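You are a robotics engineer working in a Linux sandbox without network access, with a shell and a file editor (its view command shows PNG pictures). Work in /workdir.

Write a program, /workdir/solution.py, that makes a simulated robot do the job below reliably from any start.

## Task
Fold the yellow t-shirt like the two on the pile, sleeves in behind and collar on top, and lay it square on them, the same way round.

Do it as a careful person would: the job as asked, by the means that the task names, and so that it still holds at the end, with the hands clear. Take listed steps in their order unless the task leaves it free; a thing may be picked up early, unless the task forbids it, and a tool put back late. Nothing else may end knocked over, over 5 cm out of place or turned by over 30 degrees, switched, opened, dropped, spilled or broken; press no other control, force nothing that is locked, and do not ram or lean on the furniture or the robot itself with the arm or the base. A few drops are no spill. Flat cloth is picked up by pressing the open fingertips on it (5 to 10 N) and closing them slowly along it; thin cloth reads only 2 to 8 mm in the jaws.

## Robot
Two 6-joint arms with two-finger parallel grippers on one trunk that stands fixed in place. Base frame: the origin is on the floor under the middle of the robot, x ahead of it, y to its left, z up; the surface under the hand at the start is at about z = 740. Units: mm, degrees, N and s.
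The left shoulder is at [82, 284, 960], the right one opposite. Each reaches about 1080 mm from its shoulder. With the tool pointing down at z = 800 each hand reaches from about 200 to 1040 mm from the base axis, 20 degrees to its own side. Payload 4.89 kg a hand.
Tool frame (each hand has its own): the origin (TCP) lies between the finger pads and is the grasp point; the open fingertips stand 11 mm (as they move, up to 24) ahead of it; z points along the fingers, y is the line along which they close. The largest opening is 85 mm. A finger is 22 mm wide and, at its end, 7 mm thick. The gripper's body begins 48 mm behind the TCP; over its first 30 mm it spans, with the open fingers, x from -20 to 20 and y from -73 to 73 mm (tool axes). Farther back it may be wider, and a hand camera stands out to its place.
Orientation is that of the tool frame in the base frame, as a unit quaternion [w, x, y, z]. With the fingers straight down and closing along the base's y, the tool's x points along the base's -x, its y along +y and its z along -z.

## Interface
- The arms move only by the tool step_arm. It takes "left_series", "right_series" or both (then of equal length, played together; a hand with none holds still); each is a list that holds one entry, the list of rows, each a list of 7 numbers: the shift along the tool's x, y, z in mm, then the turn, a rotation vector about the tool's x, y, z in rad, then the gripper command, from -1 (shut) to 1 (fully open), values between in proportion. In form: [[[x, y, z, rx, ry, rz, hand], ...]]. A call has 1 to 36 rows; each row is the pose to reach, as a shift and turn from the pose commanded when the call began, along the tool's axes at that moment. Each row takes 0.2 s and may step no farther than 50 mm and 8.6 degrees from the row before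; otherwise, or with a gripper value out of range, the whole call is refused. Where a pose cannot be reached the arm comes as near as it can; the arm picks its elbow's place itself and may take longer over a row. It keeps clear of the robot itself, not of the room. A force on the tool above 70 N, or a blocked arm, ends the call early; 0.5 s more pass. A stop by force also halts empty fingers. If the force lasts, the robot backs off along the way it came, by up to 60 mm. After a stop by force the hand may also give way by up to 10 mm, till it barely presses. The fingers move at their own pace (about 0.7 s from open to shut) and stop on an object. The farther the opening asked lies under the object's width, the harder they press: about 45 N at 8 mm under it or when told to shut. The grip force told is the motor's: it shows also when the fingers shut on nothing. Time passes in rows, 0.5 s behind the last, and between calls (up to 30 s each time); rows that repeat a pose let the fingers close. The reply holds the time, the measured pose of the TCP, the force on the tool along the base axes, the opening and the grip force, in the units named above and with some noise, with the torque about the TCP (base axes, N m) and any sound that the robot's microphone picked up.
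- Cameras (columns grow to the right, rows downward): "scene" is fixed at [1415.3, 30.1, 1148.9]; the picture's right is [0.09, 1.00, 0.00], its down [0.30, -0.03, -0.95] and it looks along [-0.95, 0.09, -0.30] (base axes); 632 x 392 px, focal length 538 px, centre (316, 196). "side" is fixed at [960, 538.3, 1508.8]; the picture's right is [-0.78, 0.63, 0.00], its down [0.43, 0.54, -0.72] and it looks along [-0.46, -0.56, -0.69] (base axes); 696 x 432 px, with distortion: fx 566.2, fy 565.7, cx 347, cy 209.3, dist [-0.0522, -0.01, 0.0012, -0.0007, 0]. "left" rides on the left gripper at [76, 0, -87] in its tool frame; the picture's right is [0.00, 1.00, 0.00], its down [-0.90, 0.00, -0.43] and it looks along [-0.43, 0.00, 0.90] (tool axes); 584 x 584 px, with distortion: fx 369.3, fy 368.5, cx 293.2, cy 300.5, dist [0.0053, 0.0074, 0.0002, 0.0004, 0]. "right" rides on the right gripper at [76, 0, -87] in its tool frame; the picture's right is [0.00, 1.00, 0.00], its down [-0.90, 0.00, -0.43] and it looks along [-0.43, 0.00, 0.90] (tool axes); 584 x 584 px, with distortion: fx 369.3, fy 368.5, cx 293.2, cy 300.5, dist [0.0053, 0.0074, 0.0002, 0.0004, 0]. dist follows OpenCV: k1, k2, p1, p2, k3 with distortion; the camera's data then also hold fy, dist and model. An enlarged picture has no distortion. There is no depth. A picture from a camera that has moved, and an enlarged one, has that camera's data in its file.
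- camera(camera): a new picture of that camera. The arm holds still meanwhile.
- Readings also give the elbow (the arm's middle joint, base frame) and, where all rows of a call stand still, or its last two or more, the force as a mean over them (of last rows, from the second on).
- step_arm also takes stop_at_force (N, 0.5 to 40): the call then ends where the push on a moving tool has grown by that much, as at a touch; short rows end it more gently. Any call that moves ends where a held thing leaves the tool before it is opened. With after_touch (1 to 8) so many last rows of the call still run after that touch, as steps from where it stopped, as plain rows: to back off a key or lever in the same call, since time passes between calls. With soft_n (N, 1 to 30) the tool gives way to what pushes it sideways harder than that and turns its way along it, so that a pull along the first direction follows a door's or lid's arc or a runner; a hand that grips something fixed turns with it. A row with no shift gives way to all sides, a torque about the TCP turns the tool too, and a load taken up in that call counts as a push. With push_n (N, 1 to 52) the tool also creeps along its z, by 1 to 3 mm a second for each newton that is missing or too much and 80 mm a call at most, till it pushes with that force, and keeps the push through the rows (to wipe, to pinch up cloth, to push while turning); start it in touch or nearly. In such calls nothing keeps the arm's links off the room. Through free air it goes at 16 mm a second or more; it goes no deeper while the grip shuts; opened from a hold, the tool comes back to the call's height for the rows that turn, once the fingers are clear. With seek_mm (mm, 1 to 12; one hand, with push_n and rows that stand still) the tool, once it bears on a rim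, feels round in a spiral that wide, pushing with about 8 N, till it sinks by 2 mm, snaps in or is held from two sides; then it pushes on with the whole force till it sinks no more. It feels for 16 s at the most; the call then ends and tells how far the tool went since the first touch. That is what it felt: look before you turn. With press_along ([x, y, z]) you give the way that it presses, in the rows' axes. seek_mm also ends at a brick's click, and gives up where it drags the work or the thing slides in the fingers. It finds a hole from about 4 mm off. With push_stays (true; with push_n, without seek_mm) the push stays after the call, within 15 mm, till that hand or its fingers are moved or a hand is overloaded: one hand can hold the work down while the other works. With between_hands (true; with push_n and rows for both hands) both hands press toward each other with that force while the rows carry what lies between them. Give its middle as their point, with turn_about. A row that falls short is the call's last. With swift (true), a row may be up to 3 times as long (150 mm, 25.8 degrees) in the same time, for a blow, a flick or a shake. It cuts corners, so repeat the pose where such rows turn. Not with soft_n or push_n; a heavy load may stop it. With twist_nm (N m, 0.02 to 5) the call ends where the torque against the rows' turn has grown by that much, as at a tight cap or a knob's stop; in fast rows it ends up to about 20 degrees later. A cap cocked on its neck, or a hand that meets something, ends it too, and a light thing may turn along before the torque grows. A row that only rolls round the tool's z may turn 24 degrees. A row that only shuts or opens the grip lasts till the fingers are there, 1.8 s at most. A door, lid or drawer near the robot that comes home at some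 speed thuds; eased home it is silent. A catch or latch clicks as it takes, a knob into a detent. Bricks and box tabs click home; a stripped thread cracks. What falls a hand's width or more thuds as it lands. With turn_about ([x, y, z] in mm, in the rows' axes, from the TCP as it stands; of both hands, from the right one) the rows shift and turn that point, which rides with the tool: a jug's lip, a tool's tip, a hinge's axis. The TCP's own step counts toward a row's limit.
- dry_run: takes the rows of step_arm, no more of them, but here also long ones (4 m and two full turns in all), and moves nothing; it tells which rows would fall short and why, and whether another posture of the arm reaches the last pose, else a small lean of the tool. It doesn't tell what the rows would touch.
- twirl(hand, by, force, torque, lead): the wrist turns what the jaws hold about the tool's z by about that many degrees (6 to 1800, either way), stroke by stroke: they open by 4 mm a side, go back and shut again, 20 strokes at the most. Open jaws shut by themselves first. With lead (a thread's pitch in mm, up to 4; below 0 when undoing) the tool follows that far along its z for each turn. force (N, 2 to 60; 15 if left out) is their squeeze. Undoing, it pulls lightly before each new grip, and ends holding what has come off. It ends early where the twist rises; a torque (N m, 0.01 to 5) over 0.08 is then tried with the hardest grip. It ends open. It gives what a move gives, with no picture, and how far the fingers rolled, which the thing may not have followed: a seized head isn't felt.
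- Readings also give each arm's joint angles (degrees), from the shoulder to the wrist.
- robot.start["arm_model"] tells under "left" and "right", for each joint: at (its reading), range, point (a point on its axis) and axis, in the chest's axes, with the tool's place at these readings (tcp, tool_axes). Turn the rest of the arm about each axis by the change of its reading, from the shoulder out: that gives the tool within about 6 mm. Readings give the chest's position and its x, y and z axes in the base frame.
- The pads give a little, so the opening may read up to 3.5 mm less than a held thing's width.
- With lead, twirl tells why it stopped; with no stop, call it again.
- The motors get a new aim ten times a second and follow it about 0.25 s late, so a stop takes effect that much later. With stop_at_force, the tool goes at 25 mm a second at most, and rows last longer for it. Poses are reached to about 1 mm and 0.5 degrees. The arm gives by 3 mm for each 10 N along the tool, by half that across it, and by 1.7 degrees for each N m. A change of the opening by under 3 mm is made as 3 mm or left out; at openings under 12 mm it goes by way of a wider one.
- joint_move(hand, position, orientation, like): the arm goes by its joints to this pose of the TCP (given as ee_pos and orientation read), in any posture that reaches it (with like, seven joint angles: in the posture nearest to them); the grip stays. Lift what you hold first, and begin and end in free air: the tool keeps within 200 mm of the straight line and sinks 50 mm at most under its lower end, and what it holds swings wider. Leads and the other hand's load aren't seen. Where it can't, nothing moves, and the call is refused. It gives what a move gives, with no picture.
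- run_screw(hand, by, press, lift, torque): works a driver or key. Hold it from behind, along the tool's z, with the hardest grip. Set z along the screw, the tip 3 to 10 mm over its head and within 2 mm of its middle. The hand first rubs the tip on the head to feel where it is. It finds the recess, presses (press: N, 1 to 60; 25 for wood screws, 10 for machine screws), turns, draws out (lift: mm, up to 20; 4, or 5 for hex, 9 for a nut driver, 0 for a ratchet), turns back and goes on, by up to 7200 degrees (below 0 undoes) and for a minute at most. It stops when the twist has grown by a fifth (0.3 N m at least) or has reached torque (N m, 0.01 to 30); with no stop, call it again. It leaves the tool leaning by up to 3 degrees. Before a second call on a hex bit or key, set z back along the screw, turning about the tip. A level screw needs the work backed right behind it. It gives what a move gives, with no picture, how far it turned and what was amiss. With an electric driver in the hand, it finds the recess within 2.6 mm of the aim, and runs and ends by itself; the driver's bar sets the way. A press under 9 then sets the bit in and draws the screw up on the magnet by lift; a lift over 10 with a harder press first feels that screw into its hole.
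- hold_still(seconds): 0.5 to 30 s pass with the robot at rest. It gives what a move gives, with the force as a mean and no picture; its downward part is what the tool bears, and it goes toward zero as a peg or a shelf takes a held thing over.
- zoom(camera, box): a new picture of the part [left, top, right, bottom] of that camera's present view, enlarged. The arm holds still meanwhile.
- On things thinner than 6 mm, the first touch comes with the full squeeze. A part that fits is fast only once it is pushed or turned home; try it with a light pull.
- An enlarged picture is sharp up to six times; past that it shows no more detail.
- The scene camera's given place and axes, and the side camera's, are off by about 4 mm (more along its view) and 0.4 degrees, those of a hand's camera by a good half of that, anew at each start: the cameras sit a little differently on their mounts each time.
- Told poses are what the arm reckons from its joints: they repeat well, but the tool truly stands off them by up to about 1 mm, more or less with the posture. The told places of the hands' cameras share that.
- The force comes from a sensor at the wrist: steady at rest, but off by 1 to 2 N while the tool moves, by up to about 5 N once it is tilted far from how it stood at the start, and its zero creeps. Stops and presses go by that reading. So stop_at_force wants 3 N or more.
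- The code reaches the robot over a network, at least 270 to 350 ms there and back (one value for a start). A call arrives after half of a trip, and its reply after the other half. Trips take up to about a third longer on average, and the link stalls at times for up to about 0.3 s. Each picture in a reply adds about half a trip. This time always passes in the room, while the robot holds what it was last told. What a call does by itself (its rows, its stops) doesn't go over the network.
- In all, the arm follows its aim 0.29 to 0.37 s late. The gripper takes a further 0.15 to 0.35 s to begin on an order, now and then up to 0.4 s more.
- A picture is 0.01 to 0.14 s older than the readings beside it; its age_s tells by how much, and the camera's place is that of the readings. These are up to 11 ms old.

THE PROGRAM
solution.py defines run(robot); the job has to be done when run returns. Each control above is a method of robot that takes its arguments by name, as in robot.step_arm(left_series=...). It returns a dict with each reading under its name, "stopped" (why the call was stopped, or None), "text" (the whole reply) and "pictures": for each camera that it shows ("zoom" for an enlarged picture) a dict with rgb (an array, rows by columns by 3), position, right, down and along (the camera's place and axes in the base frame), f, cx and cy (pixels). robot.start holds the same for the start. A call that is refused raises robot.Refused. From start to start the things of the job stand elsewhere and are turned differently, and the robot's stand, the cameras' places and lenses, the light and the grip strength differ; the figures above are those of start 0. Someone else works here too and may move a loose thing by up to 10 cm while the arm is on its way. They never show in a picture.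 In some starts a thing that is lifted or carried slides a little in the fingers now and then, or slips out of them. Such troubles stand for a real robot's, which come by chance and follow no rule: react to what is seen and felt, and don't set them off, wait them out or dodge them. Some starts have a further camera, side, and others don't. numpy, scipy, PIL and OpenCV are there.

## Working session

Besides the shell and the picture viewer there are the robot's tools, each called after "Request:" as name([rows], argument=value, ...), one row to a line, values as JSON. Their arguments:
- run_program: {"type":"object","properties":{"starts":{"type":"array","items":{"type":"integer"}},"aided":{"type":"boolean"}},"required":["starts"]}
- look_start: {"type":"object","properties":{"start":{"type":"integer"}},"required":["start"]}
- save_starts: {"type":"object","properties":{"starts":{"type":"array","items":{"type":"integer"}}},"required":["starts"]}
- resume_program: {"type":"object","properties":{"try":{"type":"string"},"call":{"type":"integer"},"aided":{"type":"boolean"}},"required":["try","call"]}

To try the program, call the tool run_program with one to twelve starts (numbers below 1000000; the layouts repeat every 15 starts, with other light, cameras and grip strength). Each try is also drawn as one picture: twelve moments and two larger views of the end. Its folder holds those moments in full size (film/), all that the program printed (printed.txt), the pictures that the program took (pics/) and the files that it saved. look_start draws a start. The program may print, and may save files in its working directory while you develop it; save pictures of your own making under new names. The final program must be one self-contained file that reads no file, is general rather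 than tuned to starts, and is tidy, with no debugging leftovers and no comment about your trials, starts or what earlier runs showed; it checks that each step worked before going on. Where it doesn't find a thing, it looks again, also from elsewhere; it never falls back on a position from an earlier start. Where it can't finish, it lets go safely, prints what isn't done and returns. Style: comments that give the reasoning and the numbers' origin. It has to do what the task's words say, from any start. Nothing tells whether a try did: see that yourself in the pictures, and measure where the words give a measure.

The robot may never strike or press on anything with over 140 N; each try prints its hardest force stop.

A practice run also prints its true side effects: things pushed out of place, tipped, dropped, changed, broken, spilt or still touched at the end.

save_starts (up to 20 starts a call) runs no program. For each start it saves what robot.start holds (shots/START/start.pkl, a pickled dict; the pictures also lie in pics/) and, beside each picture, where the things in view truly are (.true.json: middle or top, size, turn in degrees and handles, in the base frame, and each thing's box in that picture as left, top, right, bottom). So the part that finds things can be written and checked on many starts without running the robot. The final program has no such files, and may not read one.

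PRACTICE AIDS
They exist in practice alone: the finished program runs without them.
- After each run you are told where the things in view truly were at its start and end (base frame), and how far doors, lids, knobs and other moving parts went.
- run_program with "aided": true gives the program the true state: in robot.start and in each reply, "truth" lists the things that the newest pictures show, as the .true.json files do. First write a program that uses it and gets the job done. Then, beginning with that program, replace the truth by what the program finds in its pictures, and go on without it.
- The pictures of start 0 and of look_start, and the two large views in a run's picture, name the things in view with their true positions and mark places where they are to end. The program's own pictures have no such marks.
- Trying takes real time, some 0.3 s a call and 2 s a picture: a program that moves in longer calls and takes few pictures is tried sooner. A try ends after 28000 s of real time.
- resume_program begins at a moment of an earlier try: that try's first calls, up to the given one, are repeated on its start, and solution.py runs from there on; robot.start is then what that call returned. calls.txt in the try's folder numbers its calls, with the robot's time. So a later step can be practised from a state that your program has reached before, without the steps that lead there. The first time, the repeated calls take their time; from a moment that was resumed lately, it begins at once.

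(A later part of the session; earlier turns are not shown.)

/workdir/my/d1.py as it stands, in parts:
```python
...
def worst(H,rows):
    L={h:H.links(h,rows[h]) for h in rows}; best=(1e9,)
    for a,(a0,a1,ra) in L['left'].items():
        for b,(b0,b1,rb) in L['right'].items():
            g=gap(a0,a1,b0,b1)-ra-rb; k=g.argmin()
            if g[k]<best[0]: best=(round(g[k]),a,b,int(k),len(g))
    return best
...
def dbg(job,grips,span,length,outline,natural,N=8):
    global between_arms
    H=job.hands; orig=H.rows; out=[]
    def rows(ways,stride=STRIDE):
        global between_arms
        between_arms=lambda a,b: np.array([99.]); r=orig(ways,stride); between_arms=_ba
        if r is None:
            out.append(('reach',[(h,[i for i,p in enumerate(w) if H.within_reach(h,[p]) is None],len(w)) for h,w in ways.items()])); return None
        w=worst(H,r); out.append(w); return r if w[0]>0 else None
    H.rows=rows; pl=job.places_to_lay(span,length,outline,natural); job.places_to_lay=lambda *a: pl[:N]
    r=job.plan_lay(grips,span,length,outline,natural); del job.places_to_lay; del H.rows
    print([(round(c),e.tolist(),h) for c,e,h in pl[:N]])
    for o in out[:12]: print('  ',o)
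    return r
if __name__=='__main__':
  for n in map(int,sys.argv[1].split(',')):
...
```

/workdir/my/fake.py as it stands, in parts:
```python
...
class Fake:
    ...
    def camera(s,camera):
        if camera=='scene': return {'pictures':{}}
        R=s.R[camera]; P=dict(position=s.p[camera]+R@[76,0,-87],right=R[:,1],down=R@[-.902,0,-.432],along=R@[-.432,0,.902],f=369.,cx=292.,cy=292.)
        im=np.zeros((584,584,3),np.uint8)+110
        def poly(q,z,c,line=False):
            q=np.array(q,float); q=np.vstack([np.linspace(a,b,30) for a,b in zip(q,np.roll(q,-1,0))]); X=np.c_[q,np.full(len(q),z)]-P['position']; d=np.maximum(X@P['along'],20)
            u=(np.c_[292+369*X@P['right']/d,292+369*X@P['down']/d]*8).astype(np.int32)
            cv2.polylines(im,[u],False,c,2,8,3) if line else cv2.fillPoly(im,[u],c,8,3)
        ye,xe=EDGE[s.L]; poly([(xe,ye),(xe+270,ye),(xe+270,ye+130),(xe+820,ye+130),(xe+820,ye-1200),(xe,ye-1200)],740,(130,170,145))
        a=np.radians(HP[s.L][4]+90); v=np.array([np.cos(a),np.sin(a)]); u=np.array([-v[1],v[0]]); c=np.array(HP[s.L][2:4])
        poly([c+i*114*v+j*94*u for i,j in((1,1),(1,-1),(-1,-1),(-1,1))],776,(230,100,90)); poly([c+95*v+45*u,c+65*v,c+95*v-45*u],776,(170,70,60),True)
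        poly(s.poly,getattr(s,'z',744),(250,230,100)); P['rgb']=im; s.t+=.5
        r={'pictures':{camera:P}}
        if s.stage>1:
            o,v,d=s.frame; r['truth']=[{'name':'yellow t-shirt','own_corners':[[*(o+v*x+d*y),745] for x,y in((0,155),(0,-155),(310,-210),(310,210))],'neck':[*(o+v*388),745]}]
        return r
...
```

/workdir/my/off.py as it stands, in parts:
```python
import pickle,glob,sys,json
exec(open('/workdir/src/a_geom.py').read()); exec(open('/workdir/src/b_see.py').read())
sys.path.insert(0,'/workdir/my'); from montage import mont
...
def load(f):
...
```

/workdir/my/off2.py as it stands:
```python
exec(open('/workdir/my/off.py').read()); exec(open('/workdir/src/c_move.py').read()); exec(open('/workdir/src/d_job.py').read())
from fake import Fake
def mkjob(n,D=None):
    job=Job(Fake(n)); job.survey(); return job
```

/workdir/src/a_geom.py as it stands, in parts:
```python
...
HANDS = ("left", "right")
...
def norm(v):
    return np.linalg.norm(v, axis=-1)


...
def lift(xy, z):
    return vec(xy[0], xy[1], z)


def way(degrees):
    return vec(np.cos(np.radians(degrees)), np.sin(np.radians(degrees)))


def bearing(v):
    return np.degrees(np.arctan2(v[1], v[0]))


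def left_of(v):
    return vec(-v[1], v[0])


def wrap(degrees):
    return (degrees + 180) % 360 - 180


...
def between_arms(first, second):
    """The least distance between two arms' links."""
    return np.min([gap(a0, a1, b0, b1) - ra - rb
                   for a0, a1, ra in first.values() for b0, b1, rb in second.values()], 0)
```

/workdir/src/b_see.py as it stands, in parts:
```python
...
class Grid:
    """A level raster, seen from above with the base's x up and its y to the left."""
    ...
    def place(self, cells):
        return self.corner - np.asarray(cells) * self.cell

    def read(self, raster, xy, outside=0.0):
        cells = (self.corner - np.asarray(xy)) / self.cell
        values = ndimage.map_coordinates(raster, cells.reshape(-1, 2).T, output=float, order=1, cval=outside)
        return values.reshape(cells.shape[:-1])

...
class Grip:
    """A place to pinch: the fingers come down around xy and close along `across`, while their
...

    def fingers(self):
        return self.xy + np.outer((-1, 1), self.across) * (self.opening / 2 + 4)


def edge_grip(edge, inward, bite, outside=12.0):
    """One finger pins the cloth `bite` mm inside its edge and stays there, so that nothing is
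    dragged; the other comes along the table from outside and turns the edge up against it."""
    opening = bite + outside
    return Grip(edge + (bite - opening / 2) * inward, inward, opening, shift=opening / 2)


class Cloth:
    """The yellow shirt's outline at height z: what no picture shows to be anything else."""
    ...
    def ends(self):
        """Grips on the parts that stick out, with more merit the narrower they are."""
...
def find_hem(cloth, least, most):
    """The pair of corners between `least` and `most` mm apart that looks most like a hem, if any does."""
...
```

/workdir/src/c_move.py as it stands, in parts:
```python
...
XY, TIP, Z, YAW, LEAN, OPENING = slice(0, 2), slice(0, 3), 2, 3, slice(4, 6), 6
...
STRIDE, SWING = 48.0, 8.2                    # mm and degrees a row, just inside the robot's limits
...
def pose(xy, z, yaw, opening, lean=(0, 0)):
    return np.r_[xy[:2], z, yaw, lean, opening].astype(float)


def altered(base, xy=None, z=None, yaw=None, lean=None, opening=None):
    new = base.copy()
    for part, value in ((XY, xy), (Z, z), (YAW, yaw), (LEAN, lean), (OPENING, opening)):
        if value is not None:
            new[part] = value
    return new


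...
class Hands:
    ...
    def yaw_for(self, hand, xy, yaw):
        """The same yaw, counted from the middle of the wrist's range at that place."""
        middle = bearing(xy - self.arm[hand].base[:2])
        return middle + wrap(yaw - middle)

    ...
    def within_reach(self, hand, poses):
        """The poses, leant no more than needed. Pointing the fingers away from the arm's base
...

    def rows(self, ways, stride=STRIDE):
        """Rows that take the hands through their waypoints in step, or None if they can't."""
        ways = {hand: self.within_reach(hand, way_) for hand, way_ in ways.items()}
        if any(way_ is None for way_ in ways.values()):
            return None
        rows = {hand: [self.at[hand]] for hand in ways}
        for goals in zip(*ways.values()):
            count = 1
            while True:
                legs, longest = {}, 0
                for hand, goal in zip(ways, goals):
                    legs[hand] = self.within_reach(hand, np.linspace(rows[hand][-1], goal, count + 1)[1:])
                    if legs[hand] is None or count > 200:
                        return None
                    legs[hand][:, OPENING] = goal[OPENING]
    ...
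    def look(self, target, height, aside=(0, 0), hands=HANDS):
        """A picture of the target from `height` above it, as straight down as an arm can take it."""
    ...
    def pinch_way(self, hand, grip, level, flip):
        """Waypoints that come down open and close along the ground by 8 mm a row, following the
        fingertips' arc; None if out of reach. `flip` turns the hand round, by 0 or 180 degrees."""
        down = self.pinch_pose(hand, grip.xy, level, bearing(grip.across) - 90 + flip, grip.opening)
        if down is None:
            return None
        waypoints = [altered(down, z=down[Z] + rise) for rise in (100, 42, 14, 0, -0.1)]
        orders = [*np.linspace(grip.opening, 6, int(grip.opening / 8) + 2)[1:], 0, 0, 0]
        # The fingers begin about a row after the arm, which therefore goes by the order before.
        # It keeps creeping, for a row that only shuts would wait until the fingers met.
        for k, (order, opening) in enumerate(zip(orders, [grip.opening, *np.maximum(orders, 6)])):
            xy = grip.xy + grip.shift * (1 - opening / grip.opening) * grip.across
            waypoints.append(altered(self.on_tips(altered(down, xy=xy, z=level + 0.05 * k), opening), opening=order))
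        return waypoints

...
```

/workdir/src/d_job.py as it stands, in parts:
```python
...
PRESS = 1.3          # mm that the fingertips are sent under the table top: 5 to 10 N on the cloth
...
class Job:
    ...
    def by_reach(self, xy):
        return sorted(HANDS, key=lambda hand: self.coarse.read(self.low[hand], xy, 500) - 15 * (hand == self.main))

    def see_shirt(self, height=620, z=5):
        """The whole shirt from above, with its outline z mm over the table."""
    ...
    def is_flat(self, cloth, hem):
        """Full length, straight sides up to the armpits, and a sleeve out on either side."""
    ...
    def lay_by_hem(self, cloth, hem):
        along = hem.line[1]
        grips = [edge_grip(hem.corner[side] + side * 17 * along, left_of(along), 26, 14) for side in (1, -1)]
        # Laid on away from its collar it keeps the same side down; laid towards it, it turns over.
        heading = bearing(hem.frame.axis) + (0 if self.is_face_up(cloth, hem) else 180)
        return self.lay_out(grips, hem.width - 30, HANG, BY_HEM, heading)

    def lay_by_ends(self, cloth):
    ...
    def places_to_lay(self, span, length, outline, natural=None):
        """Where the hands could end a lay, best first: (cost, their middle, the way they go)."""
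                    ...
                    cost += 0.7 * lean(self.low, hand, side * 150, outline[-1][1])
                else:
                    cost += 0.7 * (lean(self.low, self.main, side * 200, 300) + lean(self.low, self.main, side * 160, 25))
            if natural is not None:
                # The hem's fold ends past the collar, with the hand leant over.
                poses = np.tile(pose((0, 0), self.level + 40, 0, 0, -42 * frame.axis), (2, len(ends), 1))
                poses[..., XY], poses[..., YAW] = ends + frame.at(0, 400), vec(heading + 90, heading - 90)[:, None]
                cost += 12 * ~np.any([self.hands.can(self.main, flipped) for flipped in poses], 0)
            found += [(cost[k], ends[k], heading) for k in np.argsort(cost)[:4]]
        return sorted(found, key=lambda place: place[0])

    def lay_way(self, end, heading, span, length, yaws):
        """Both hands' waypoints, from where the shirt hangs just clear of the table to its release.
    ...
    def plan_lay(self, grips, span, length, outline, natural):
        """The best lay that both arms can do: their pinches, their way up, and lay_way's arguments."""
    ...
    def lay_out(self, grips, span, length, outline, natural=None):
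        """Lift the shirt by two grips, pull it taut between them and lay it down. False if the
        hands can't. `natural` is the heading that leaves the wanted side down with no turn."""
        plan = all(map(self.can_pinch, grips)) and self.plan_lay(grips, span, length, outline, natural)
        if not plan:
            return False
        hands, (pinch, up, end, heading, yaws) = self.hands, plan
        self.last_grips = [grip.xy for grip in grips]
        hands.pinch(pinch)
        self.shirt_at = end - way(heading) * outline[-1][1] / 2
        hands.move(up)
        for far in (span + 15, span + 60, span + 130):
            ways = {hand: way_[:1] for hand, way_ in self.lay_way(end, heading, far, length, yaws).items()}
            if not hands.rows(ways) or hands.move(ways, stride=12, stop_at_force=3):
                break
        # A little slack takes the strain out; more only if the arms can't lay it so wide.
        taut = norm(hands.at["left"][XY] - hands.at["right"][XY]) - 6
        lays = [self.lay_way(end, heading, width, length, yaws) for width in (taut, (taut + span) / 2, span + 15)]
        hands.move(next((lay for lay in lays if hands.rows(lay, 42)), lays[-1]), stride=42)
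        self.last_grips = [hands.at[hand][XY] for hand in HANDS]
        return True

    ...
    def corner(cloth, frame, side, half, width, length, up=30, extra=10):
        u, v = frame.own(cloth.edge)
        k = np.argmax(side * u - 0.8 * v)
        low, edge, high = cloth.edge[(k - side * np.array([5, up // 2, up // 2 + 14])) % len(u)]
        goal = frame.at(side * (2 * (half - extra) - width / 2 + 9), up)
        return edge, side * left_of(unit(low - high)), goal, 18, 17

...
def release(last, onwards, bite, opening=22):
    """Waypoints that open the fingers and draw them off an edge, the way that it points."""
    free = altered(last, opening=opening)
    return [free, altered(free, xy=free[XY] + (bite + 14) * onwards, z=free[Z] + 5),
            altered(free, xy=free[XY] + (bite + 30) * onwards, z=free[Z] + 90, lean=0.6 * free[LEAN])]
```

```bash
cd /workdir && grep -n "def places_to_lay" -A95 my/src_v1/d_job.py | cut -c1-160; grep -n '"foot"' -A4 my/src_v1/a_geom.py; grep -h "^lay" runs/007_start*/log.txt | cut -c1-170 | head -30
```

```text
158:    def places_to_lay(self, span, length, headings, by_hem):
159-        """Where the hands could end a lay, best first: (cost, their middle, the way they go)."""
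160-        ends, found = self.coarse.xy.reshape(-1, 2), []
161-        for (rank, wanted), off in itertools.product(enumerate(headings), range(-40, 41, 10)):
162-            frame = Frame((0, 0), -way(wanted + off))
163-
164-            def on_table(u, v):
165-                return self.room.read(self.table, ends + frame.at(u, v), -99)
166-
167-            def lean(maps, hand, u, v):
168-                return self.coarse.read(maps[hand], ends + frame.at(u, v), 500)
169-
170-            # Costs count as degrees of lean.
171-            cost = 0.15 * abs(off) + 40 * rank + 0.01 * norm(ends - self.pile_at)
172-            outline = ([(160, 0), (160, 200), (210, 320), (150, 385), (60, 410), (0, 0)] if by_hem else
173-                       [(span / 2, 0), (170, 160), (170, length), (60, length), (60, 0)])
174-            for (u, v), side in itertools.product(outline, (1, -1)):
175-                cost += 0.25 * over(20 - on_table(side * u, v)) + over(-10 - on_table(side * u, v))
176-                cost += 1.5 * over(30 - self.pile.distance(ends + frame.at(side * u, v)))
177-            for u in (-150, -50, 50, 150):
178-                cost += 0.03 * over(-on_table(u, length + 60))
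179-                cost += 0.1 * over(-self.pile.distance(ends + frame.at(u, length + 50)))
180-            for hand, side in zip(HANDS, np.sign(frame.across[1]) * vec(1, -1)):
181-                cost += 0.5 * lean(self.low, hand, side * span / 2, 0) + 0.2 * lean(self.high, hand, side * span / 2, length + 60)
182-                # What is to be pinched next has to be within easy reach.
183-                cost += (0.7 * (lean(self.low, self.main, side * 190, 320) + lean(self.low, self.main, side * 150, 0))
184-                         if by_hem else 0.7 * lean(self.low, hand, side * 150, length))
185-            found += [(cost[k], ends[k], wanted + off) for k in np.argsort(cost)[:3]]
186-        return sorted(found, key=lambda place: place[0])
187-
188-    def lay_way(self, end, heading, span, length, yaws):
189-        """Both hands' waypoints, from where the shirt hangs just clear of the table to its release.
190-        They go down at 30 degrees until its end trails, then at 45, at which it lies down without
191-        being dragged or left slack."""
192-        ahead, ways = way(heading), {}
193-        across = left_of(ahead) * np.sign(ahead[0])
194-        for hand, side in zip(HANDS, (1, -1)):
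195-            xy, yaw = end + side * across * span / 2, bearing(-side * across) + yaws[hand]
196-            ways[hand] = [pose(xy - back * ahead, self.level + height, yaw, opening, -lean * ahead)
197-                          for back, height, lean, opening in (
198-                              (length + 60, length + 15, 15, 0), (length - 55, length - 50, 20, 0),
199-                              (40, 50, 28, 0), (0, 15, 28, 0), (0, 15, 28, 32), (-18, 40, 20, 32), (-18, 130, 0, 32))]
200-        return ways
201-
202-    def lay_out(self, grips, span, length, headings, natural=None):
203-        """Lift the shirt by two grips, pull it taut between them and lay it down. False if the
204-        hands can't. `natural` is the heading that leaves the wanted side down with no turn."""
205-        hands, level = self.hands, self.level - PRESS
206-        apart = norm(grips[0].xy - grips[1].xy)
207-        for cost, end, heading in self.places_to_lay(span, length, headings, natural is not None)[:12]:
208-            across = left_of(way(heading)) * np.sign(way(heading)[0])
209-            if natural is None:
210-                sideways = across
211-            else:
212-                sideways = turn(UP, natural - heading)[:2, :2] @ across
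213-            pair = dict(zip(HANDS, sorted(grips, key=lambda grip: -grip.xy @ sideways)))
214-            for flips in ((0, 0), (180, 0), (0, -180), (180, -180)):
215-                yaws = dict(zip(HANDS, flips))
216-                down = {hand: hands.pinch_pose(hand, grip.xy, level, bearing(grip.inward) + yaws[hand], grip.opening)
217-                        for hand, grip in pair.items()}
218-                if any(start is None for start in down.values()):
219-                    continue
220-                pinch = {hand: hands.pinch_way(down[hand], pair[hand].xy, level) for hand in HANDS}
221-                narrow = self.lay_way(end, heading, min(apart, span), length, yaws)
222-                # Up first, so that the cloth leaves the table before it is carried anywhere near the pile.
223-                carry = {}
224-                for hand in HANDS:
225-                    first, last = pinch[hand][-1], narrow[hand][0]
226-                    middle = altered(0.7 * first + 0.3 * last, z=self.level + 0.85 * length, opening=0)
227-                    carry[hand] = [altered(first, z=first[Z] + 30), middle, last]
228-                wide = self.lay_way(end, heading, span + 20, length, yaws)
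229-                if hands.rows({hand: pinch[hand] + carry[hand] + wide[hand] for hand in HANDS}):
230-                    self.log("lay", cost, end, heading, flips)
231-                    break
232-            else:
233-                continue
234-            break
235-        else:
236-            return False
237-        self.last_grips = [grip.xy for grip in grips]
238-        hands.move(pinch)
239-        if not all(map(hands.holds, HANDS)):
240-            raise Mishap("a pinch missed the cloth")
241-        self.shirt_at = end - way(heading) * length / 2
242-        hands.move(carry)
243-        for far in (span + 30, span + 130):
244-            ways = {hand: way_[:1] for hand, way_ in self.lay_way(end, heading, far, length, yaws).items()}
245-            if not hands.rows(ways) or hands.move(ways, stride=12, stop_at_force=3):
246-                break
247-        span = norm(hands.at["left"][XY] - hands.at["right"][XY]) - 6
248-        hands.move(self.lay_way(end, heading, span, length, yaws), stride=42)
249-        self.last_grips = [hands.at[hand][XY] for hand in HANDS]
250-        return True
251-
252-    def drag(self, cloth):
253-        """With one hand, draw the shirt out by an end to where both can work on it."""
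121:        links = {"foot": (base - 162 * UP, base, 65), "shoulder": (base, shoulder, 65),
122-                 "upper": (shoulder, elbow + self.offset * aside, 65), "fore": (elbow, fore_end, 55),
123-                 "bend": (fore_end, bend, 55), "wrist": (bend, wrist, 58), "flange": (wrist, flange, 60),
124-                 "gripper": (flange, pos - 25 * rot[..., 2], 48), "camera": (camera, camera, 30)}
125-        # Short of a straight elbow, of a wrist over the first axis, of an upper arm leant far
--
141:            for other in ("foot", "shoulder", "upper"):
142-                spare = np.minimum(spare, gap(*ends, *links[other][:2]) - own)
143-        return spare
144-
145-
lay 7.4 [320.0, -220.0] 190 (0, 0)
lay 5.1 [700.0, -320.0] 10 (0, 0)
lay 12.4 [380.0, -220.0] 220 (0, 0)
lay 12.4 [380.0, -220.0] 220 (0, 0)
lay 12.4 [380.0, -220.0] 220 (0, 0)
lay 10.0 [300.0, -420.0] 190 (0, 0)
lay 10.4 [700.0, -140.0] 40 (0, 0)
lay 8.0 [320.0, -260.0] 190 (0, 0)
lay 10.6 [640.0, -220.0] -40 (0, 0)
lay 17.5 [380.0, -240.0] 220 (0, 0)
lay 17.5 [380.0, -240.0] 220 (0, 0)
lay 17.5 [380.0, -240.0] 220 (0, 0)
lay 17.5 [380.0, -240.0] 220 (0, 0)
lay 26.8 [600.0, -460.0] 220 (0, 0)
lay 9.9 [640.0, -100.0] 40 (0, 0)
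lay 11.0 [320.0, -400.0] 180 (0, 0)
lay 11.5 [740.0, -400.0] 0 (0, 0)
lay 30.0 [320.0, -340.0] 180 (0, 0)
lay 11.5 [740.0, -400.0] 0 (0, 0)
lay 11.0 [320.0, -400.0] 180 (0, 0)
lay 12.0 [280.0, -440.0] 180 (0, 0)
lay 8.2 [740.0, -180.0] 30 (0, 0)
lay 12.0 [280.0, -440.0] 180 (0, -180)
lay 8.3 [300.0, -340.0] 190 (0, 0)
lay 9.3 [680.0, 20.0] 40 (0, 0)
lay 5.2 [260.0, 0.0] 180 (0, 0)
lay 7.5 [640.0, -20.0] 30 (0, 0)
lay 10.1 [280.0, -420.0] 180 (0, 0)
lay 12.1 [700.0, -180.0] 40 (0, 0)
lay 11.5 [360.0, -440.0] 190 (0, -180)
```

```bash
cd /workdir && for s in 0 3 4 8 10; do echo "== $s"; grep -v "^t=" runs/007_start$s/log.txt | cut -c1-70 | awk '{printf "%s | ", ($1=="pic"? $2 : $0)} END{print ""}'; done; grep -n "def lay_by_hem" -A14 my/src_v1/d_job.py; ls runs | grep 007
```

```text
== 0
start 0 ('sh', 'along', 'mid', 'vert') | p01_s | p02_s | p03_s | p04_s | p05_s | pile [834.0, -187.5] -2.9 179.9 217.0 781.9 0.50213253 level 740.3 ([8 | p06_o | p07_o | p08_o | lay 7.4 [320.0, -220.0] 190 (0, 0) | p09_o | flat? 1.1 311.6 95.8 277.0 0.0 | lay 5.1 [700.0, -320.0] 10 (0, 0) | p10_o | flat? 0.7 314.2 138.4 418.0 0.0 | frame [713.8, -305.7] -165.9 157.1 | fold right [503.2, -543.5] [463.9, -387.1] 180 | p11_side1s | fold right [684.2, -436.3] [715.0, -359.9] 0 | p12_side1h | fold right [353.5, -208.4] [394.4, -371.0] 0 | p13_side-1s | fold right [617.5, -157.5] [689.2, -257.4] 0 | p14_side-1h | top 409.6 -13.0 | fold right [714.7, -305.5] [331.5, -402.0] 0 | time up | 
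== 3
start 3 ('mhs', 'along', 'mid', 'scoop') | p01_s | p02_s | p03_s | p04_s | p05_s | pile [875.8, -488.9] 21.5 180.6 219.3 779.9 2.2353678 level 739.2 ([88 | p06_o | p07_o | p08_o | lay 11.0 [320.0, -400.0] 180 (0, 0) | p09_o | flat? 1.0 314.7 91.9 260.0 4628.0 | lay 11.5 [740.0, -400.0] 0 (0, 0) | p10_o | flat? 0.4 323.1 138.2 418.0 8804.0 | lay 30.0 [320.0, -340.0] 180 (0, 0) | p11_o | flat? 1.0 321.0 137.6 420.0 2168.0 | lay 11.5 [740.0, -400.0] 0 (0, 0) | put down a pinch missed the cloth | p12_o | p13_o | p14_o | lay 11.0 [320.0, -400.0] 180 (0, 0) | p15_o | time up | 
== 4
start 4 ('sh', 'perp', 'wide', 'scoop') | p01_s | p02_s | p03_s | p04_s | p05_s | pile [826.2, -520.7] 4.3 180.9 221.4 780.6 2.1032686 level 739.2 ([828 | p06_o | p07_o | p08_o | lay 12.0 [280.0, -440.0] 180 (0, 0) | p09_o | flat? 1.3 311.8 95.7 271.0 0.0 | lay 8.2 [740.0, -180.0] 30 (0, 0) | p10_o | p11_o | p12_o | lay 12.0 [280.0, -440.0] 180 (0, -180) | put down an arm fell short | put down an arm fell short | put down an arm fell short | put down an arm fell short | put down an arm fell short | put down an arm fell short | put down an arm fell short | put down an arm fell short | Traceback (most recent call last): |   File "solution.py", line 1067, in run |     cloth,hem=job.open_out(); F=hem.frame; E=hem.width/2; o=92 |               ~~~~~~~~~~~~^^ |   File "solution.py", line 803, in open_out |     raise GiveUp("the shirt could not be laid out flat") | <run_path>.GiveUp: the shirt could not be laid out flat |  | 
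== 8
start 8 ('hs', 'perp', 'mid', 'vert') | p01_s | p02_s | p03_s | p04_s | p05_s | pile [805.5, -480.4] -14.0 181.7 221.0 781.2 0.5170715 level 739.6 ([8 | p06_o | p07_o | p08_o | lay 10.1 [280.0, -420.0] 180 (0, 0) | p09_o | flat? 1.1 310.4 92.1 267.0 296.0 | lay 12.1 [700.0, -180.0] 40 (0, 0) | p10_o | flat? 0.4 321.9 139.3 421.0 0.0 | frame [722.6, -168.6] -140.6 160.9 | fold right [799.3, -286.4] [739.5, -214.4] 180 | p11_side1h | fold right [617.2, -495.7] [506.5, -361.1] 180 | p12_side1s | fold right [632.0, -71.9] [680.9, -143.2] 0 | p13_side-1h | fold right [362.0, -246.1] [451.9, -355.4] 0 | p14_side-1s | top 423.6 -14.0 | fold right [724.1, -167.4] [395.8, -437.4] 0 | p15_half | time up | 
== 10
start 10 ('msh', 'along', 'collar', 'vert') | p01_s | p02_s | p03_s | p04_s | p05_s | pile [765.1, -287.9] -3.9 180.3 218.4 781.2 0.49321043 level 739.7 ([7 | p06_o | p07_o | p08_o | lay 12.4 [380.0, -220.0] 220 (0, 0) | put down a pose is out of reach | p09_o | p10_o | p11_o | lay 12.4 [380.0, -220.0] 220 (0, 0) | put down a pose is out of reach | p12_o | p13_o | p14_o | lay 12.4 [380.0, -220.0] 220 (0, 0) | put down stopped in row 15 (left hand): the arm was blocked (arm near  | Traceback (most recent call last): |   File "solution.py", line 800, in open_out |     self.lay_by_ends(cloth) |     ~~~~~~~~~~~~~~~~^^^^^^^ |   File "solution.py", line 834, in lay_by_ends |     if self.lay_out(pair, 400, 330, [180, 0]): |        ~~~~~~~~~~~~^^^^^^^^^^^^^^^^^^^^^^^^^^ |   File "solution.py", line 928, in lay_out |     hands.move(self.lay_way(end, heading, span, length, yaws), stride= |     ~~~~~~~~~~^^^^^^^^^^^^^^^^^^^^^^^^^^^^^^^^^^^^^^^^^^^^^^^^^^^^^^^^ |   File "solution.py", line 593, in move |     raise Mishap(self.read["stopped"] or "an arm fell short") | <run_path>.Mishap: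 stopped in row 15 (left hand): the arm was blocked  |  | During handling of the above exception, another exception occurred: |  | Traceback (most recent call last): |   File "solution.py", line 1067, in run |     cloth,hem=job.open_out(); F=hem.frame; E=hem.width/2; o=92 |               ~~~~~~~~~~~~^^ |   File "solution.py", line 802, in open_out |     self.put_down(mishap) |     ~~~~~~~~~~~~~^^^^^^^^ |   File "solution.py", line 952, in put_down |     hands.move({hand: [now, altered(now, z=max(now[Z], self.level + 15 |     ~~~~~~~~~~^^^^^^^^^^^^^^^^^^^^^^^^^^^^^^^^^^^^^^^^^^^^^^^^^^^^^^^^ |   File "solution.py", line 572, in move |     self.make_way(*rows, self.links(*rows, *rows.values())) |     ~~~~~~~~~~~~~^^^^^^^^^^^^^^^^^^^^^^^^^^^^^^^^^^^^^^^^^^ |   File "solution.py", line 608, in make_way |     self.move({idle: [rest], hand: [self.at[hand]]}) |     ~~~~~~~~~^^^^^^^^^^^^^^^^^^^^^^^^^^^^^^^^^^^^^^^ |   File "solution.py", line 593, in move |     raise Mishap(self.read["stopped"] or "an arm fell short") | <run_path>.Mishap: stopped in row 15 (right hand): the held thing left |  | 
131:    def lay_by_hem(self, cloth, hem):
132-        along = hem.line[1]
133-        grips = [Grip(hem.corner[side] + side * 16 * along + 10 * left_of(along), side * along, 42) for side in (1, -1)]
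134-        # Laid on away from its collar it keeps the same side down; laid towards it, it turns over.
135-        heading = bearing(hem.frame.axis) + (0 if self.is_face_up(cloth, hem) else 180)
136-        return self.lay_out(grips, hem.width - 30, HANG, [0 if abs(wrap(heading)) < 120 else 180], heading)
137-
138-    def lay_by_ends(self, cloth):
139-        # Views from both sides cut away what a tall heap hides of the table between its limbs.
140-        target, pictures = lift(cloth.centre, self.level), [cloth.picture]
141-        for side in (1, -1):
142-            aside = vec(-60, 170 * side)
143-            pictures.append(self.hands.look(target, 430, aside, self.by_reach(cloth.centre + aside)))
144-        cloth = Cloth(Grid(cloth.centre, 400, 2.0), pictures, self.level + 6)
145-        if not cloth.found:
007_start0
007_start10
007_start12
007_start13
007_start14
007_start2
007_start3
007_start4
007_start5
007_start7
007_start8
007_start9
```

```bash
cd /workdir && cat > my/d2.py <<'EOF'
exec(open('/workdir/my/d1.py').read().split("if __name__")[0])
def replay(n,verbose=False):
    job=mkjob(n); D=f'/workdir/runs/007_start{n}/'; fs=sorted(glob.glob(D+'p*_o.pkl')); P=[load(f)[0] for f in fs]
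    H=job.hands; look=H.look
    def cl(p):
        c=Cloth(Grid(p['position'][:2],450,2.),[p],745); c=Cloth(Grid(c.centre,400,2.),[p],745); c.picture=p; return c
    def lay_out(grips,span,length,outline,natural=None):
        t=time.time(); r=all(map(job.can_pinch,grips)) and (dbg(job,grips,span,length,outline,natural,4) if verbose else job.plan_lay(grips,span,length,outline,natural))
        print(n,'hem' if natural is not None else 'ends',[(g.xy.round().tolist()) for g in grips],'->',r and (r[2].tolist(),r[3],{k[0]:round(v) for k,v in r[4].items()},[round(norm(r[0][h][-1][LEAN])) for h in HANDS]),'%.1fs'%(time.time()-t)); return bool(r)
    job.lay_out=lay_out; job.drag=lambda e:print('drag')
    c=cl(P[0]); job.shirt_at=c.centre; job.see_shirt(); it=iter(P[1:3]); H.look=lambda *a,**k:next(it); job.lay_by_ends(c); H.look=look
    for p in P[3:]:
        c=cl(p); hem=find_hem(c,1.35*180,1.95*180)
        if hem and not job.is_flat(c,hem):
            job.shirt_at=c.centre; job.see_shirt(); job.lay_by_hem(c,hem); break
if __name__=='__main__':
    for n in map(int,sys.argv[1].split(',')): replay(n,len(sys.argv)>2)
EOF
time python3 my/d2.py 0,2,3,4,5,7,8,9,10,12,13,14 2>&1 | cut -c1-200
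```

```text
0 ends [[896.0, 95.0], [784.0, -21.0]] -> ([340.0, -220.0], 190, {'l': -180, 'r': 0}, [0, 0]) 0.3s
Traceback (most recent call last):
  File "/workdir/my/d2.py", line 17, in <module>
    for n in map(int,sys.argv[1].split(',')): replay(n,len(sys.argv)>2)
                                              ~~~~~~^^^^^^^^^^^^^^^^^^^
  File "/workdir/my/d2.py", line 15, in replay
    job.shirt_at=c.centre; job.see_shirt(); job.lay_by_hem(c,hem); break
                           ~~~~~~~~~~~~~^^
  File "<string>", line 120, in see_shirt
GiveUp: the yellow shirt is not in sight
real	0m1.746s
user	0m1.754s
sys	0m0.152s
```

```bash
cd /workdir && python3 - <<'EOF'
import re
p='src/b_see.py'; s=open(p).read()
s=s.replace('''    def fingers(self):
        return self.xy''','''    def reversed(self):
        """The same grip with the fingers' places swapped."""
        return Grip(self.xy, -self.across, self.opening, -self.shift, self.merit)

    def fingers(self):
        return self.xy''')
open(p,'w').write(s)
p='src/c_move.py'; s=open(p).read()
s=s.replace('''    def rows(self, ways, stride=STRIDE):''','''    def fit(self, ways):
        """A quick test: whether both hands can be at their waypoints, pair by pair."""
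        poses = [self.within_reach(hand, ways[hand]) for hand in HANDS]
        return all(line is not None for line in poses) and between_arms(*map(self.links, HANDS, poses)).min() > 0

    def rows(self, ways, stride=STRIDE):''')
open(p,'w').write(s)
p='src/d_job.py'; s=open(p).read()
s=s.replace('''        grips = [edge_grip(hem.corner[side] + side * 17 * along, left_of(along), 26, 14) for side in (1, -1)]
''','''        left, right = (edge_grip(hem.corner[side] + side * 17 * along, left_of(along), 26, 14) for side in (1, -1))
''').replace("return self.lay_out(grips, hem.width - 30,","return self.lay_out((left, right.reversed()), hem.width - 30,")
s=s.replace('''            found += [(cost[k], ends[k], heading) for k in np.argsort(cost)[:4]]
        return sorted(found, key=lambda place: place[0])
''','''            for _ in range(6):
                k = cost.argmin()
                found.append((cost[k], ends[k], heading))
                cost[norm(ends - ends[k]) < 35] = np.inf
        return sorted(found, key=lambda place: place[0])
''')
a=s.index("    def lay_way("); b=s.index("    def lay_out(")
s=s[:a]+'''    def lay_way(self, end, heading, span, length, flips):
        """Both hands' waypoints, from where the shirt hangs just clear of the table to its release.
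        They go down at 30 degrees until its end trails, then at 45, at which it lies down without
        being dragged or left slack. Unflipped, the hands' cameras are on the outside."""
        ahead, ways = way(heading), {}
        across = left_of(ahead) * np.sign(ahead[0])
        for hand, side, flip in zip(HANDS, (1, -1), flips):
            xy = end + side * across * span / 2
            yaw = self.hands.yaw_for(hand, xy - ahead * length / 2, bearing(-side * across) + flip)
            ways[hand] = [pose(xy - back * ahead, self.level + height, yaw, opening, -lean * ahead)
                          for back, height, lean, opening in (
                              (length + 60, length + 15, 15, 0), (length - 55, length - 50, 20, 0),
                              (40, 50, 28, 0), (0, 15, 28, 0), (0, 15, 28, 28), (-26, 30, 22, 28), (-26, 130, 0, 28))]
        return ways

    def plan_lay(self, grips, span, length, outline, natural):
        """The best lay that both arms can do: their pinches, their way up, and lay_way's arguments.
        Each grip closes square to the way in which its cloth will be pulled, to its own right."""
        hands, apart = self.hands, min(norm(grips[0].xy - grips[1].xy), span)
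        pinches = {(hand, grip, flip): hands.pinch_way(hand, grip, self.level - PRESS, flip)
                   for hand in HANDS for grip in grips for flip in (0, 180)}
        places = [place for place in self.places_to_lay(span, length, outline, natural) if place[0] < 300]
        for (_, end, heading), flips in itertools.product(places, itertools.product((0, 180), repeat=2)):
            spin = 0 if natural is None else wrap(heading - natural)
            to_left = way(heading - spin + 90 * np.sign(way(heading)[0]))
            pair = sorted(grips, key=lambda grip: -grip.xy @ to_left)
            pinch = {hand: pinches[hand, grip, flip] for hand, grip, flip in zip(HANDS, pair, flips)}
            if not all(pinch.values()):
                continue
            narrow, wide = (self.lay_way(end, heading, width, length, flips) for width in (apart, span + 15))
            # Up first, so that the cloth leaves the table before it is carried anywhere near the pile.
            up = {}
            for hand in HANDS:
                first, last = pinch[hand][-1], narrow[hand][0]
                up[hand] = [altered(first, z=first[Z] + 30),
                            altered(0.7 * first + 0.3 * last, z=self.level + 0.85 * length), last]
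            if (hands.fit({hand: up[hand] + wide[hand] for hand in HANDS})
                    and hands.rows({hand: pinch[hand] + up[hand] + wide[hand] for hand in HANDS})):
                return pinch, up, end, heading, flips
        return None

'''+s[b:]
s=s.replace("(pinch, up, end, heading, yaws) = self.hands, plan","(pinch, up, end, heading, flips) = self.hands, plan").replace("far, length, yaws)","far, length, flips)").replace("width, length, yaws)","width, length, flips)")
open(p,'w').write(s)
p='my/d2.py'; s=open(p).read()
s=s.replace("job.see_shirt();","look(lift(c.centre,740),620,hands=job.by_reach(c.centre));").replace("{k[0]:round(v) for k,v in r[4].items()}","r[4],[round(r[1][h][-1][YAW]-r[0][h][-1][YAW]) for h in HANDS]")
open(p,'w').write(s)
EOF
time python3 my/d2.py 0,2,3,4,5,7,8,9,10,12,13,14 2>&1 | cut -c1-200
```

```text
0 ends [[896.0, 95.0], [784.0, -21.0]] -> ([340.0, -220.0], 190, (0, 0), [89, 77], [0, 0]) 0.3s
0 hem [[544.0, -334.0], [520.0, -77.0]] -> ([700.0, -500.0], -10, (180, 0), [-17, -17], [0, 0]) 1.2s
2 ends [[626.0, 19.0], [714.0, -173.0]] -> ([580.0, -280.0], -50, (0, 0), [-119, 1], [0, 0]) 2.6s
2 hem [[864.0, -429.0], [706.0, -248.0]] -> False 0.0s
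3 ends [[746.0, -95.0], [873.0, -267.0]] -> ([700.0, -380.0], -10, (0, 0), [-90, -6], [0, 0]) 6.8s
3 hem [[526.0, -552.0], [546.0, -291.0]] -> ([760.0, -180.0], 40, (0, 0), [43, 43], [0, 0]) 1.2s
4 ends [[707.0, -123.0], [816.0, -309.0]] -> ([660.0, -480.0], -20, (0, 0), [-92, -11], [0, 0]) 4.5s
4 hem [[475.0, -604.0], [505.0, -349.0]] -> ([660.0, -500.0], -20, (0, 0), [-15, -15], [0, 0]) 2.4s
5 ends [[626.0, 127.0], [712.0, -66.0]] -> ([600.0, -160.0], 0, (0, 0), [-68, 52], [0, 0]) 3.7s
5 hem [[539.0, -454.0], [484.0, -208.0]] -> ([960.0, -240.0], 0, (0, 0), [-13, -13], [0, 0]) 1.4s
7 ends [[670.0, 459.0], [729.0, 266.0]] -> ([560.0, 20.0], 0, (0, 0), [-70, 57], [0, 12]) 12.0s
7 hem [[476.0, -138.0], [477.0, 116.0]] -> ([620.0, -300.0], -40, (0, 0), [-39, -39], [0, 0]) 0.8s
8 ends [[737.0, -92.0], [883.0, -252.0]] -> ([660.0, -380.0], -40, (0, 0), [-123, -43], [0, 0]) 6.8s
8 hem [[504.0, -581.0], [472.0, -318.0]] -> ([960.0, -340.0], 30, (0, 0), [23, 23], [0, 0]) 1.5s
9 ends [[921.0, -152.0], [846.0, -294.0]] -> None 0.2s
9 ends [[921.0, -152.0], [736.0, -278.0]] -> None 0.2s
9 ends [[921.0, -152.0], [763.0, -192.0]] -> None 1.6s
drag
9 hem [[598.0, -559.0], [572.0, -309.0]] -> ([680.0, -520.0], -20, (0, 0), [-26, -26], [0, 0]) 2.6s
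10 ends [[667.0, 92.0], [754.0, -70.0]] -> ([260.0, -260.0], 180, (0, 0), [-51, 50], [0, 0]) 0.7s
12 ends [[847.0, -55.0], [657.0, -174.0]] -> ([320.0, -360.0], 180, (0, 0), [66, 51], [6, 0]) 0.3s
12 hem [[521.0, -530.0], [500.0, -263.0]] -> ([960.0, -340.0], 30, (0, 0), [25, 25], [0, 0]) 1.0s
13 ends [[683.0, 239.0], [790.0, 363.0]] -> None 1.3s
13 ends [[582.0, 282.0], [790.0, 363.0]] -> ([320.0, -280.0], 190, (180, 0), [85, 71], [0, 0]) 0.3s
13 hem [[560.0, -370.0], [510.0, -119.0]] -> ([620.0, -300.0], -40, (0, 0), [-52, -52], [0, 0]) 0.8s
14 ends [[718.0, 159.0], [766.0, -39.0]] -> ([620.0, -180.0], -10, (0, 0), [-76, 57], [0, 0]) 4.6s
real	1m11.002s
user	1m9.646s
sys	0m0.692s
```

```bash
cd /workdir && python3 - <<'EOF'
p='my/d1.py'; s=open(p).read()
s=s.replace("    H.rows=rows; pl=","""    def fit(ways):
        P={h:H.within_reach(h,ways[h]) for h in HANDS}
        if any(v is None for v in P.values()):
            out.append(('fit reach',[(h,[i for i,p in enumerate(w) if H.within_reach(h,[p]) is None],len(w)) for h,w in ways.items()])); return False
        w=worst(H,P); out.append(('fit',w)); return w[0]>0
    H.fit=fit; H.rows=rows; pl=""").replace("del H.rows","del H.rows; del H.fit").replace("out[:12]","out[:16:2]")
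open(p,'w').write(s)
EOF
time python3 my/d2.py 3,5,7 v 2>&1 | cut -c1-200 | head -70
```

```text
[(13, [360.0, -420.0], 180), (14, [380.0, -420.0], 190), (15, [360.0, -480.0], 190), (17, [340.0, -460.0], 180)]
   ('fit', (22, 'flange', 'upper', 8, 10))
   ('fit', (23, 'flange', 'upper', 6, 10))
   ('fit', (22, 'flange', 'upper', 8, 10))
   ('fit', (23, 'flange', 'upper', 6, 10))
   ('fit', (-24, 'flange', 'upper', 6, 10))
   ('fit', (-24, 'flange', 'upper', 6, 10))
   ('fit', (-90, 'flange', 'upper', 6, 10))
   ('fit', (-80, 'flange', 'upper', 6, 10))
3 ends [[746.0, -95.0], [873.0, -267.0]] -> None 0.7s
[(13, [360.0, -420.0], 180), (14, [380.0, -420.0], 190), (15, [360.0, -480.0], 190), (17, [340.0, -460.0], 180)]
   ('fit', (22, 'flange', 'upper', 8, 10))
   ('fit', (23, 'flange', 'upper', 6, 10))
   ('fit', (22, 'flange', 'upper', 8, 10))
   ('fit', (22, 'camera', 'camera', 2, 10))
   ('fit', (-24, 'flange', 'upper', 6, 10))
   ('fit', (-24, 'flange', 'upper', 6, 10))
   ('fit', (-90, 'flange', 'upper', 6, 10))
   ('fit', (-80, 'flange', 'upper', 6, 10))
3 ends [[746.0, -95.0], [754.0, -265.0]] -> None 0.7s
[(13, [360.0, -420.0], 180), (14, [380.0, -420.0], 190), (15, [360.0, -480.0], 190), (17, [340.0, -460.0], 180)]
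   ('fit', (-35, 'flange', 'wrist', 0, 10))
   ('fit', (-35, 'flange', 'wrist', 0, 10))
   ('fit', (-35, 'flange', 'wrist', 0, 10))
   ('fit', (-35, 'flange', 'wrist', 0, 10))
   ('fit', (-90, 'flange', 'upper', 6, 10))
   ('fit', (-80, 'flange', 'upper', 6, 10))
   ('fit', (-35, 'flange', 'wrist', 0, 10))
   ('fit', (-35, 'flange', 'wrist', 0, 10))
3 ends [[920.0, -119.0], [746.0, -95.0]] -> None 0.3s
drag
[(47, [720.0, -180.0], 50), (49, [720.0, -540.0], 20), (53, [700.0, -500.0], 20), (54, [720.0, -200.0], 40)]
   ('fit', (-122, 'flange', 'upper', 3, 10))
   ('fit reach', [('left', [9], 10), ('right', [], 10)])
   ('fit', (-154, 'gripper', 'upper', 2, 10))
   ('fit reach', [('left', [4], 10), ('right', [], 10)])
   ('fit', (-158, 'gripper', 'upper', 2, 10))
   ('fit reach', [('left', [4], 10), ('right', [], 10)])
   ('fit', (-24, 'camera', 'upper', 3, 10))
   ('fit', (-3, 'flange', 'upper', 3, 10))
3 hem [[526.0, -552.0], [546.0, -291.0]] -> None 1.0s
[(8, [300.0, -340.0], 190), (8, [280.0, -380.0], 190), (9, [320.0, -420.0], 200), (9, [280.0, -420.0], 190)]
   ('fit', (13, 'flange', 'upper', 9, 10))
   ('fit', (13, 'flange', 'upper', 9, 10))
   ('fit reach', [('left', [8], 10), ('right', [], 10)])
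   ('fit reach', [('left', [8], 10), ('right', [], 10)])
   ('fit reach', [('left', [8], 10), ('right', [], 10)])
5 ends [[626.0, 127.0], [712.0, -66.0]] -> None 0.5s
[(8, [300.0, -340.0], 190), (8, [280.0, -380.0], 190), (9, [320.0, -420.0], 200), (9, [280.0, -420.0], 190)]
   ('fit', (13, 'flange', 'upper', 9, 10))
   ('fit reach', [('left', [8], 10), ('right', [], 10)])
   ('fit reach', [('left', [8], 10), ('right', [], 10)])
5 ends [[626.0, 127.0], [604.0, -39.0]] -> None 0.4s
[(8, [300.0, -340.0], 190), (8, [280.0, -380.0], 190), (9, [320.0, -420.0], 200), (9, [280.0, -420.0], 190)]
   ('fit', (13, 'flange', 'upper', 9, 10))
5 ends [[790.0, 79.0], [712.0, -66.0]] -> ([300.0, -340.0], 190, (0, 0), [74, 62], [0, 0]) 0.3s
[(34, [640.0, -500.0], 0), (35, [660.0, -540.0], -10), (38, [620.0, -340.0], 40), (40, [660.0, -420.0], 20)]
   ('fit', (-103, 'camera', 'upper', 3, 10))
   ('fit', (-92, 'gripper', 'upper', 3, 10))
   ('fit reach', [('left', [6, 7, 8], 10), ('right', [], 10)])
   ('fit', (-53, 'gripper', 'upper', 3, 10))
   ('fit', (-78, 'camera', 'upper', 4, 10))
   ('fit reach', [('left', [9], 10), ('right', [], 10)])
   ('fit', (-150, 'flange', 'upper', 2, 10))
   ('fit reach', [('left', [4], 10), ('right', [], 10)])
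5 hem [[539.0, -454.0], [484.0, -208.0]] -> None 1.0s
[(7, [320.0, -260.0], 190), (9, [380.0, -280.0], 180), (9, [320.0, -240.0], 200), (9, [320.0, -280.0], 200)]
   ('fit', (81, 'flange', 'wrist', 2, 10))
   ('fit', (44, 'camera', 'flange', 2, 10))
   ('fit', (90, 'flange', 'flange', 1, 10))
real	0m10.412s
user	0m10.434s
sys	0m0.220s
```

```bash
cd /workdir && sed -i "s/for o in out\[:16:2\]/for o in [o for o in out if not str(o[0]).startswith('fit')][:3]/" my/d1.py && python3 my/d2.py 2,3,4,5,7,8,14 v 2>&1 | grep -v "^\[" | cut -c1-200 | head -70
```

```text
2 ends [[626.0, 19.0], [714.0, -173.0]] -> None 0.3s
2 ends [[626.0, 19.0], [604.0, -150.0]] -> None 0.3s
2 ends [[785.0, -40.0], [714.0, -173.0]] -> None 0.5s
drag
2 hem [[864.0, -429.0], [706.0, -248.0]] -> False 0.0s
   (-13, 'flange', 'wrist', 40, 71)
   (-13, 'flange', 'wrist', 40, 71)
   (-13, 'flange', 'wrist', 70, 105)
3 ends [[746.0, -95.0], [873.0, -267.0]] -> None 0.7s
   (-64, 'gripper', 'gripper', 42, 70)
   (-64, 'gripper', 'gripper', 47, 75)
   (-64, 'gripper', 'gripper', 76, 104)
3 ends [[746.0, -95.0], [754.0, -265.0]] -> None 0.7s
3 ends [[920.0, -119.0], [746.0, -95.0]] -> None 0.4s
drag
3 hem [[526.0, -552.0], [546.0, -291.0]] -> None 1.0s
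4 ends [[707.0, -123.0], [816.0, -309.0]] -> None 0.4s
4 ends [[707.0, -123.0], [695.0, -293.0]] -> None 0.4s
4 ends [[878.0, -161.0], [707.0, -123.0]] -> None 0.4s
drag
4 hem [[475.0, -604.0], [505.0, -349.0]] -> None 1.0s
   (-118, 'flange', 'wrist', 38, 69)
   (-118, 'flange', 'wrist', 46, 77)
5 ends [[626.0, 127.0], [712.0, -66.0]] -> None 0.6s
   (-118, 'flange', 'flange', 39, 69)
5 ends [[626.0, 127.0], [604.0, -39.0]] -> None 0.4s
   (1, 'flange', 'upper', 69, 71)
5 ends [[790.0, 79.0], [712.0, -66.0]] -> ([300.0, -340.0], 190, (0, 0), [74, 62], [0, 0]) 0.3s
5 hem [[539.0, -454.0], [484.0, -208.0]] -> None 1.0s
   (-112, 'gripper', 'fore', 47, 82)
   (-112, 'gripper', 'fore', 55, 90)
   (-97, 'flange', 'flange', 54, 84)
7 ends [[670.0, 459.0], [729.0, 266.0]] -> None 0.7s
   (-116, 'flange', 'wrist', 52, 82)
   (-116, 'flange', 'wrist', 60, 90)
   (-103, 'wrist', 'wrist', 54, 84)
7 ends [[670.0, 459.0], [621.0, 301.0]] -> None 0.7s
   (2, 'camera', 'gripper', 41, 65)
7 ends [[822.0, 397.0], [729.0, 266.0]] -> ([320.0, -260.0], 190, (180, 0), [82, 67], [0, 12]) 0.3s
   (99, 'flange', 'wrist', 0, 60)
7 hem [[476.0, -138.0], [477.0, 116.0]] -> ([620.0, -300.0], -40, (0, 0), [-39, -39], [0, 0]) 0.8s
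   (-18, 'flange', 'upper', 60, 71)
   (-18, 'flange', 'upper', 60, 71)
   (-18, 'flange', 'upper', 92, 103)
8 ends [[737.0, -92.0], [883.0, -252.0]] -> None 0.7s
   (-56, 'gripper', 'flange', 40, 70)
   (-56, 'gripper', 'flange', 44, 74)
   (-57, 'gripper', 'flange', 69, 102)
8 ends [[737.0, -92.0], [758.0, -262.0]] -> None 0.7s
8 ends [[912.0, -109.0], [737.0, -92.0]] -> None 0.4s
drag
8 hem [[504.0, -581.0], [472.0, -318.0]] -> None 1.0s
14 ends [[718.0, 159.0], [766.0, -39.0]] -> None 0.4s
14 ends [[718.0, 159.0], [662.0, 5.0]] -> None 0.4s
14 ends [[766.0, -39.0], [868.0, 83.0]] -> None 0.4s
drag
```

```bash
cd /workdir && python3 - <<'EOF'
p='src/c_move.py'; s=open(p).read()
s=s.replace("np.linspace(grip.opening, 6, int(grip.opening / 8) + 2)[1:]","np.linspace(grip.opening, 6, 8)[1:]").replace("close along the ground by 8 mm a row, following","close along the ground in seven steps, following")
s=s.replace("for goals in zip(*ways.values()):","for goals in zip(*ways.values(), strict=True):")
open(p,'w').write(s)
EOF
time python3 my/d2.py 0,2,3,4,5,7,8,9,10,12,13,14 2>&1 | cut -c1-200
```

```text
0 ends [[896.0, 95.0], [784.0, -21.0]] -> ([340.0, -220.0], 190, (0, 0), [89, 77], [0, 0]) 0.3s
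0 hem [[544.0, -334.0], [520.0, -77.0]] -> ([700.0, -500.0], -10, (180, 0), [-17, -17], [0, 0]) 1.3s
2 ends [[626.0, 19.0], [714.0, -173.0]] -> ([280.0, -340.0], 170, (0, 180), [-79, 41], [0, 0]) 0.6s
2 hem [[864.0, -429.0], [706.0, -248.0]] -> False 0.0s
3 ends [[746.0, -95.0], [873.0, -267.0]] -> ([360.0, -420.0], 180, (0, 0), [-80, 4], [0, 0]) 0.3s
3 hem [[526.0, -552.0], [546.0, -291.0]] -> ([760.0, -180.0], 40, (0, 0), [43, 43], [0, 0]) 1.1s
4 ends [[707.0, -123.0], [816.0, -309.0]] -> ([320.0, -440.0], 170, (0, 0), [-82, -1], [0, 0]) 0.7s
4 hem [[475.0, -604.0], [505.0, -349.0]] -> ([660.0, -500.0], -20, (0, 0), [-15, -15], [0, 0]) 2.2s
5 ends [[626.0, 127.0], [712.0, -66.0]] -> ([300.0, -340.0], 190, (0, 0), [-58, 62], [0, 0]) 0.3s
5 hem [[539.0, -454.0], [484.0, -208.0]] -> ([960.0, -240.0], 0, (0, 0), [-13, -13], [0, 0]) 1.2s
7 ends [[670.0, 459.0], [729.0, 266.0]] -> ([320.0, -260.0], 190, (0, 0), [-60, 67], [0, 12]) 0.3s
7 hem [[476.0, -138.0], [477.0, 116.0]] -> ([620.0, -300.0], -40, (0, 0), [-39, -39], [0, 0]) 0.8s
8 ends [[737.0, -92.0], [883.0, -252.0]] -> ([340.0, -420.0], 180, (0, 0), [-83, -3], [0, 0]) 0.3s
8 hem [[504.0, -581.0], [472.0, -318.0]] -> ([960.0, -340.0], 30, (0, 0), [23, 23], [0, 0]) 1.5s
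9 ends [[921.0, -152.0], [846.0, -294.0]] -> None 0.2s
9 ends [[921.0, -152.0], [736.0, -278.0]] -> None 0.2s
9 ends [[921.0, -152.0], [763.0, -192.0]] -> None 1.6s
drag
9 hem [[598.0, -559.0], [572.0, -309.0]] -> ([680.0, -520.0], -20, (0, 0), [-26, -26], [0, 0]) 2.5s
10 ends [[667.0, 92.0], [754.0, -70.0]] -> ([260.0, -260.0], 180, (0, 0), [-51, 50], [0, 0]) 0.7s
12 ends [[847.0, -55.0], [657.0, -174.0]] -> ([320.0, -360.0], 180, (0, 0), [66, 51], [6, 0]) 0.3s
12 hem [[521.0, -530.0], [500.0, -263.0]] -> ([960.0, -340.0], 30, (0, 0), [25, 25], [0, 0]) 0.9s
13 ends [[683.0, 239.0], [790.0, 363.0]] -> None 1.3s
13 ends [[582.0, 282.0], [790.0, 363.0]] -> ([320.0, -280.0], 190, (180, 0), [85, 71], [0, 0]) 0.3s
13 hem [[560.0, -370.0], [510.0, -119.0]] -> ([620.0, -300.0], -40, (0, 0), [-52, -52], [0, 0]) 0.8s
14 ends [[718.0, 159.0], [766.0, -39.0]] -> ([320.0, -320.0], 190, (0, 0), [-56, 77], [0, 0]) 0.4s
real	0m31.193s
user	0m31.068s
sys	0m0.538s
```

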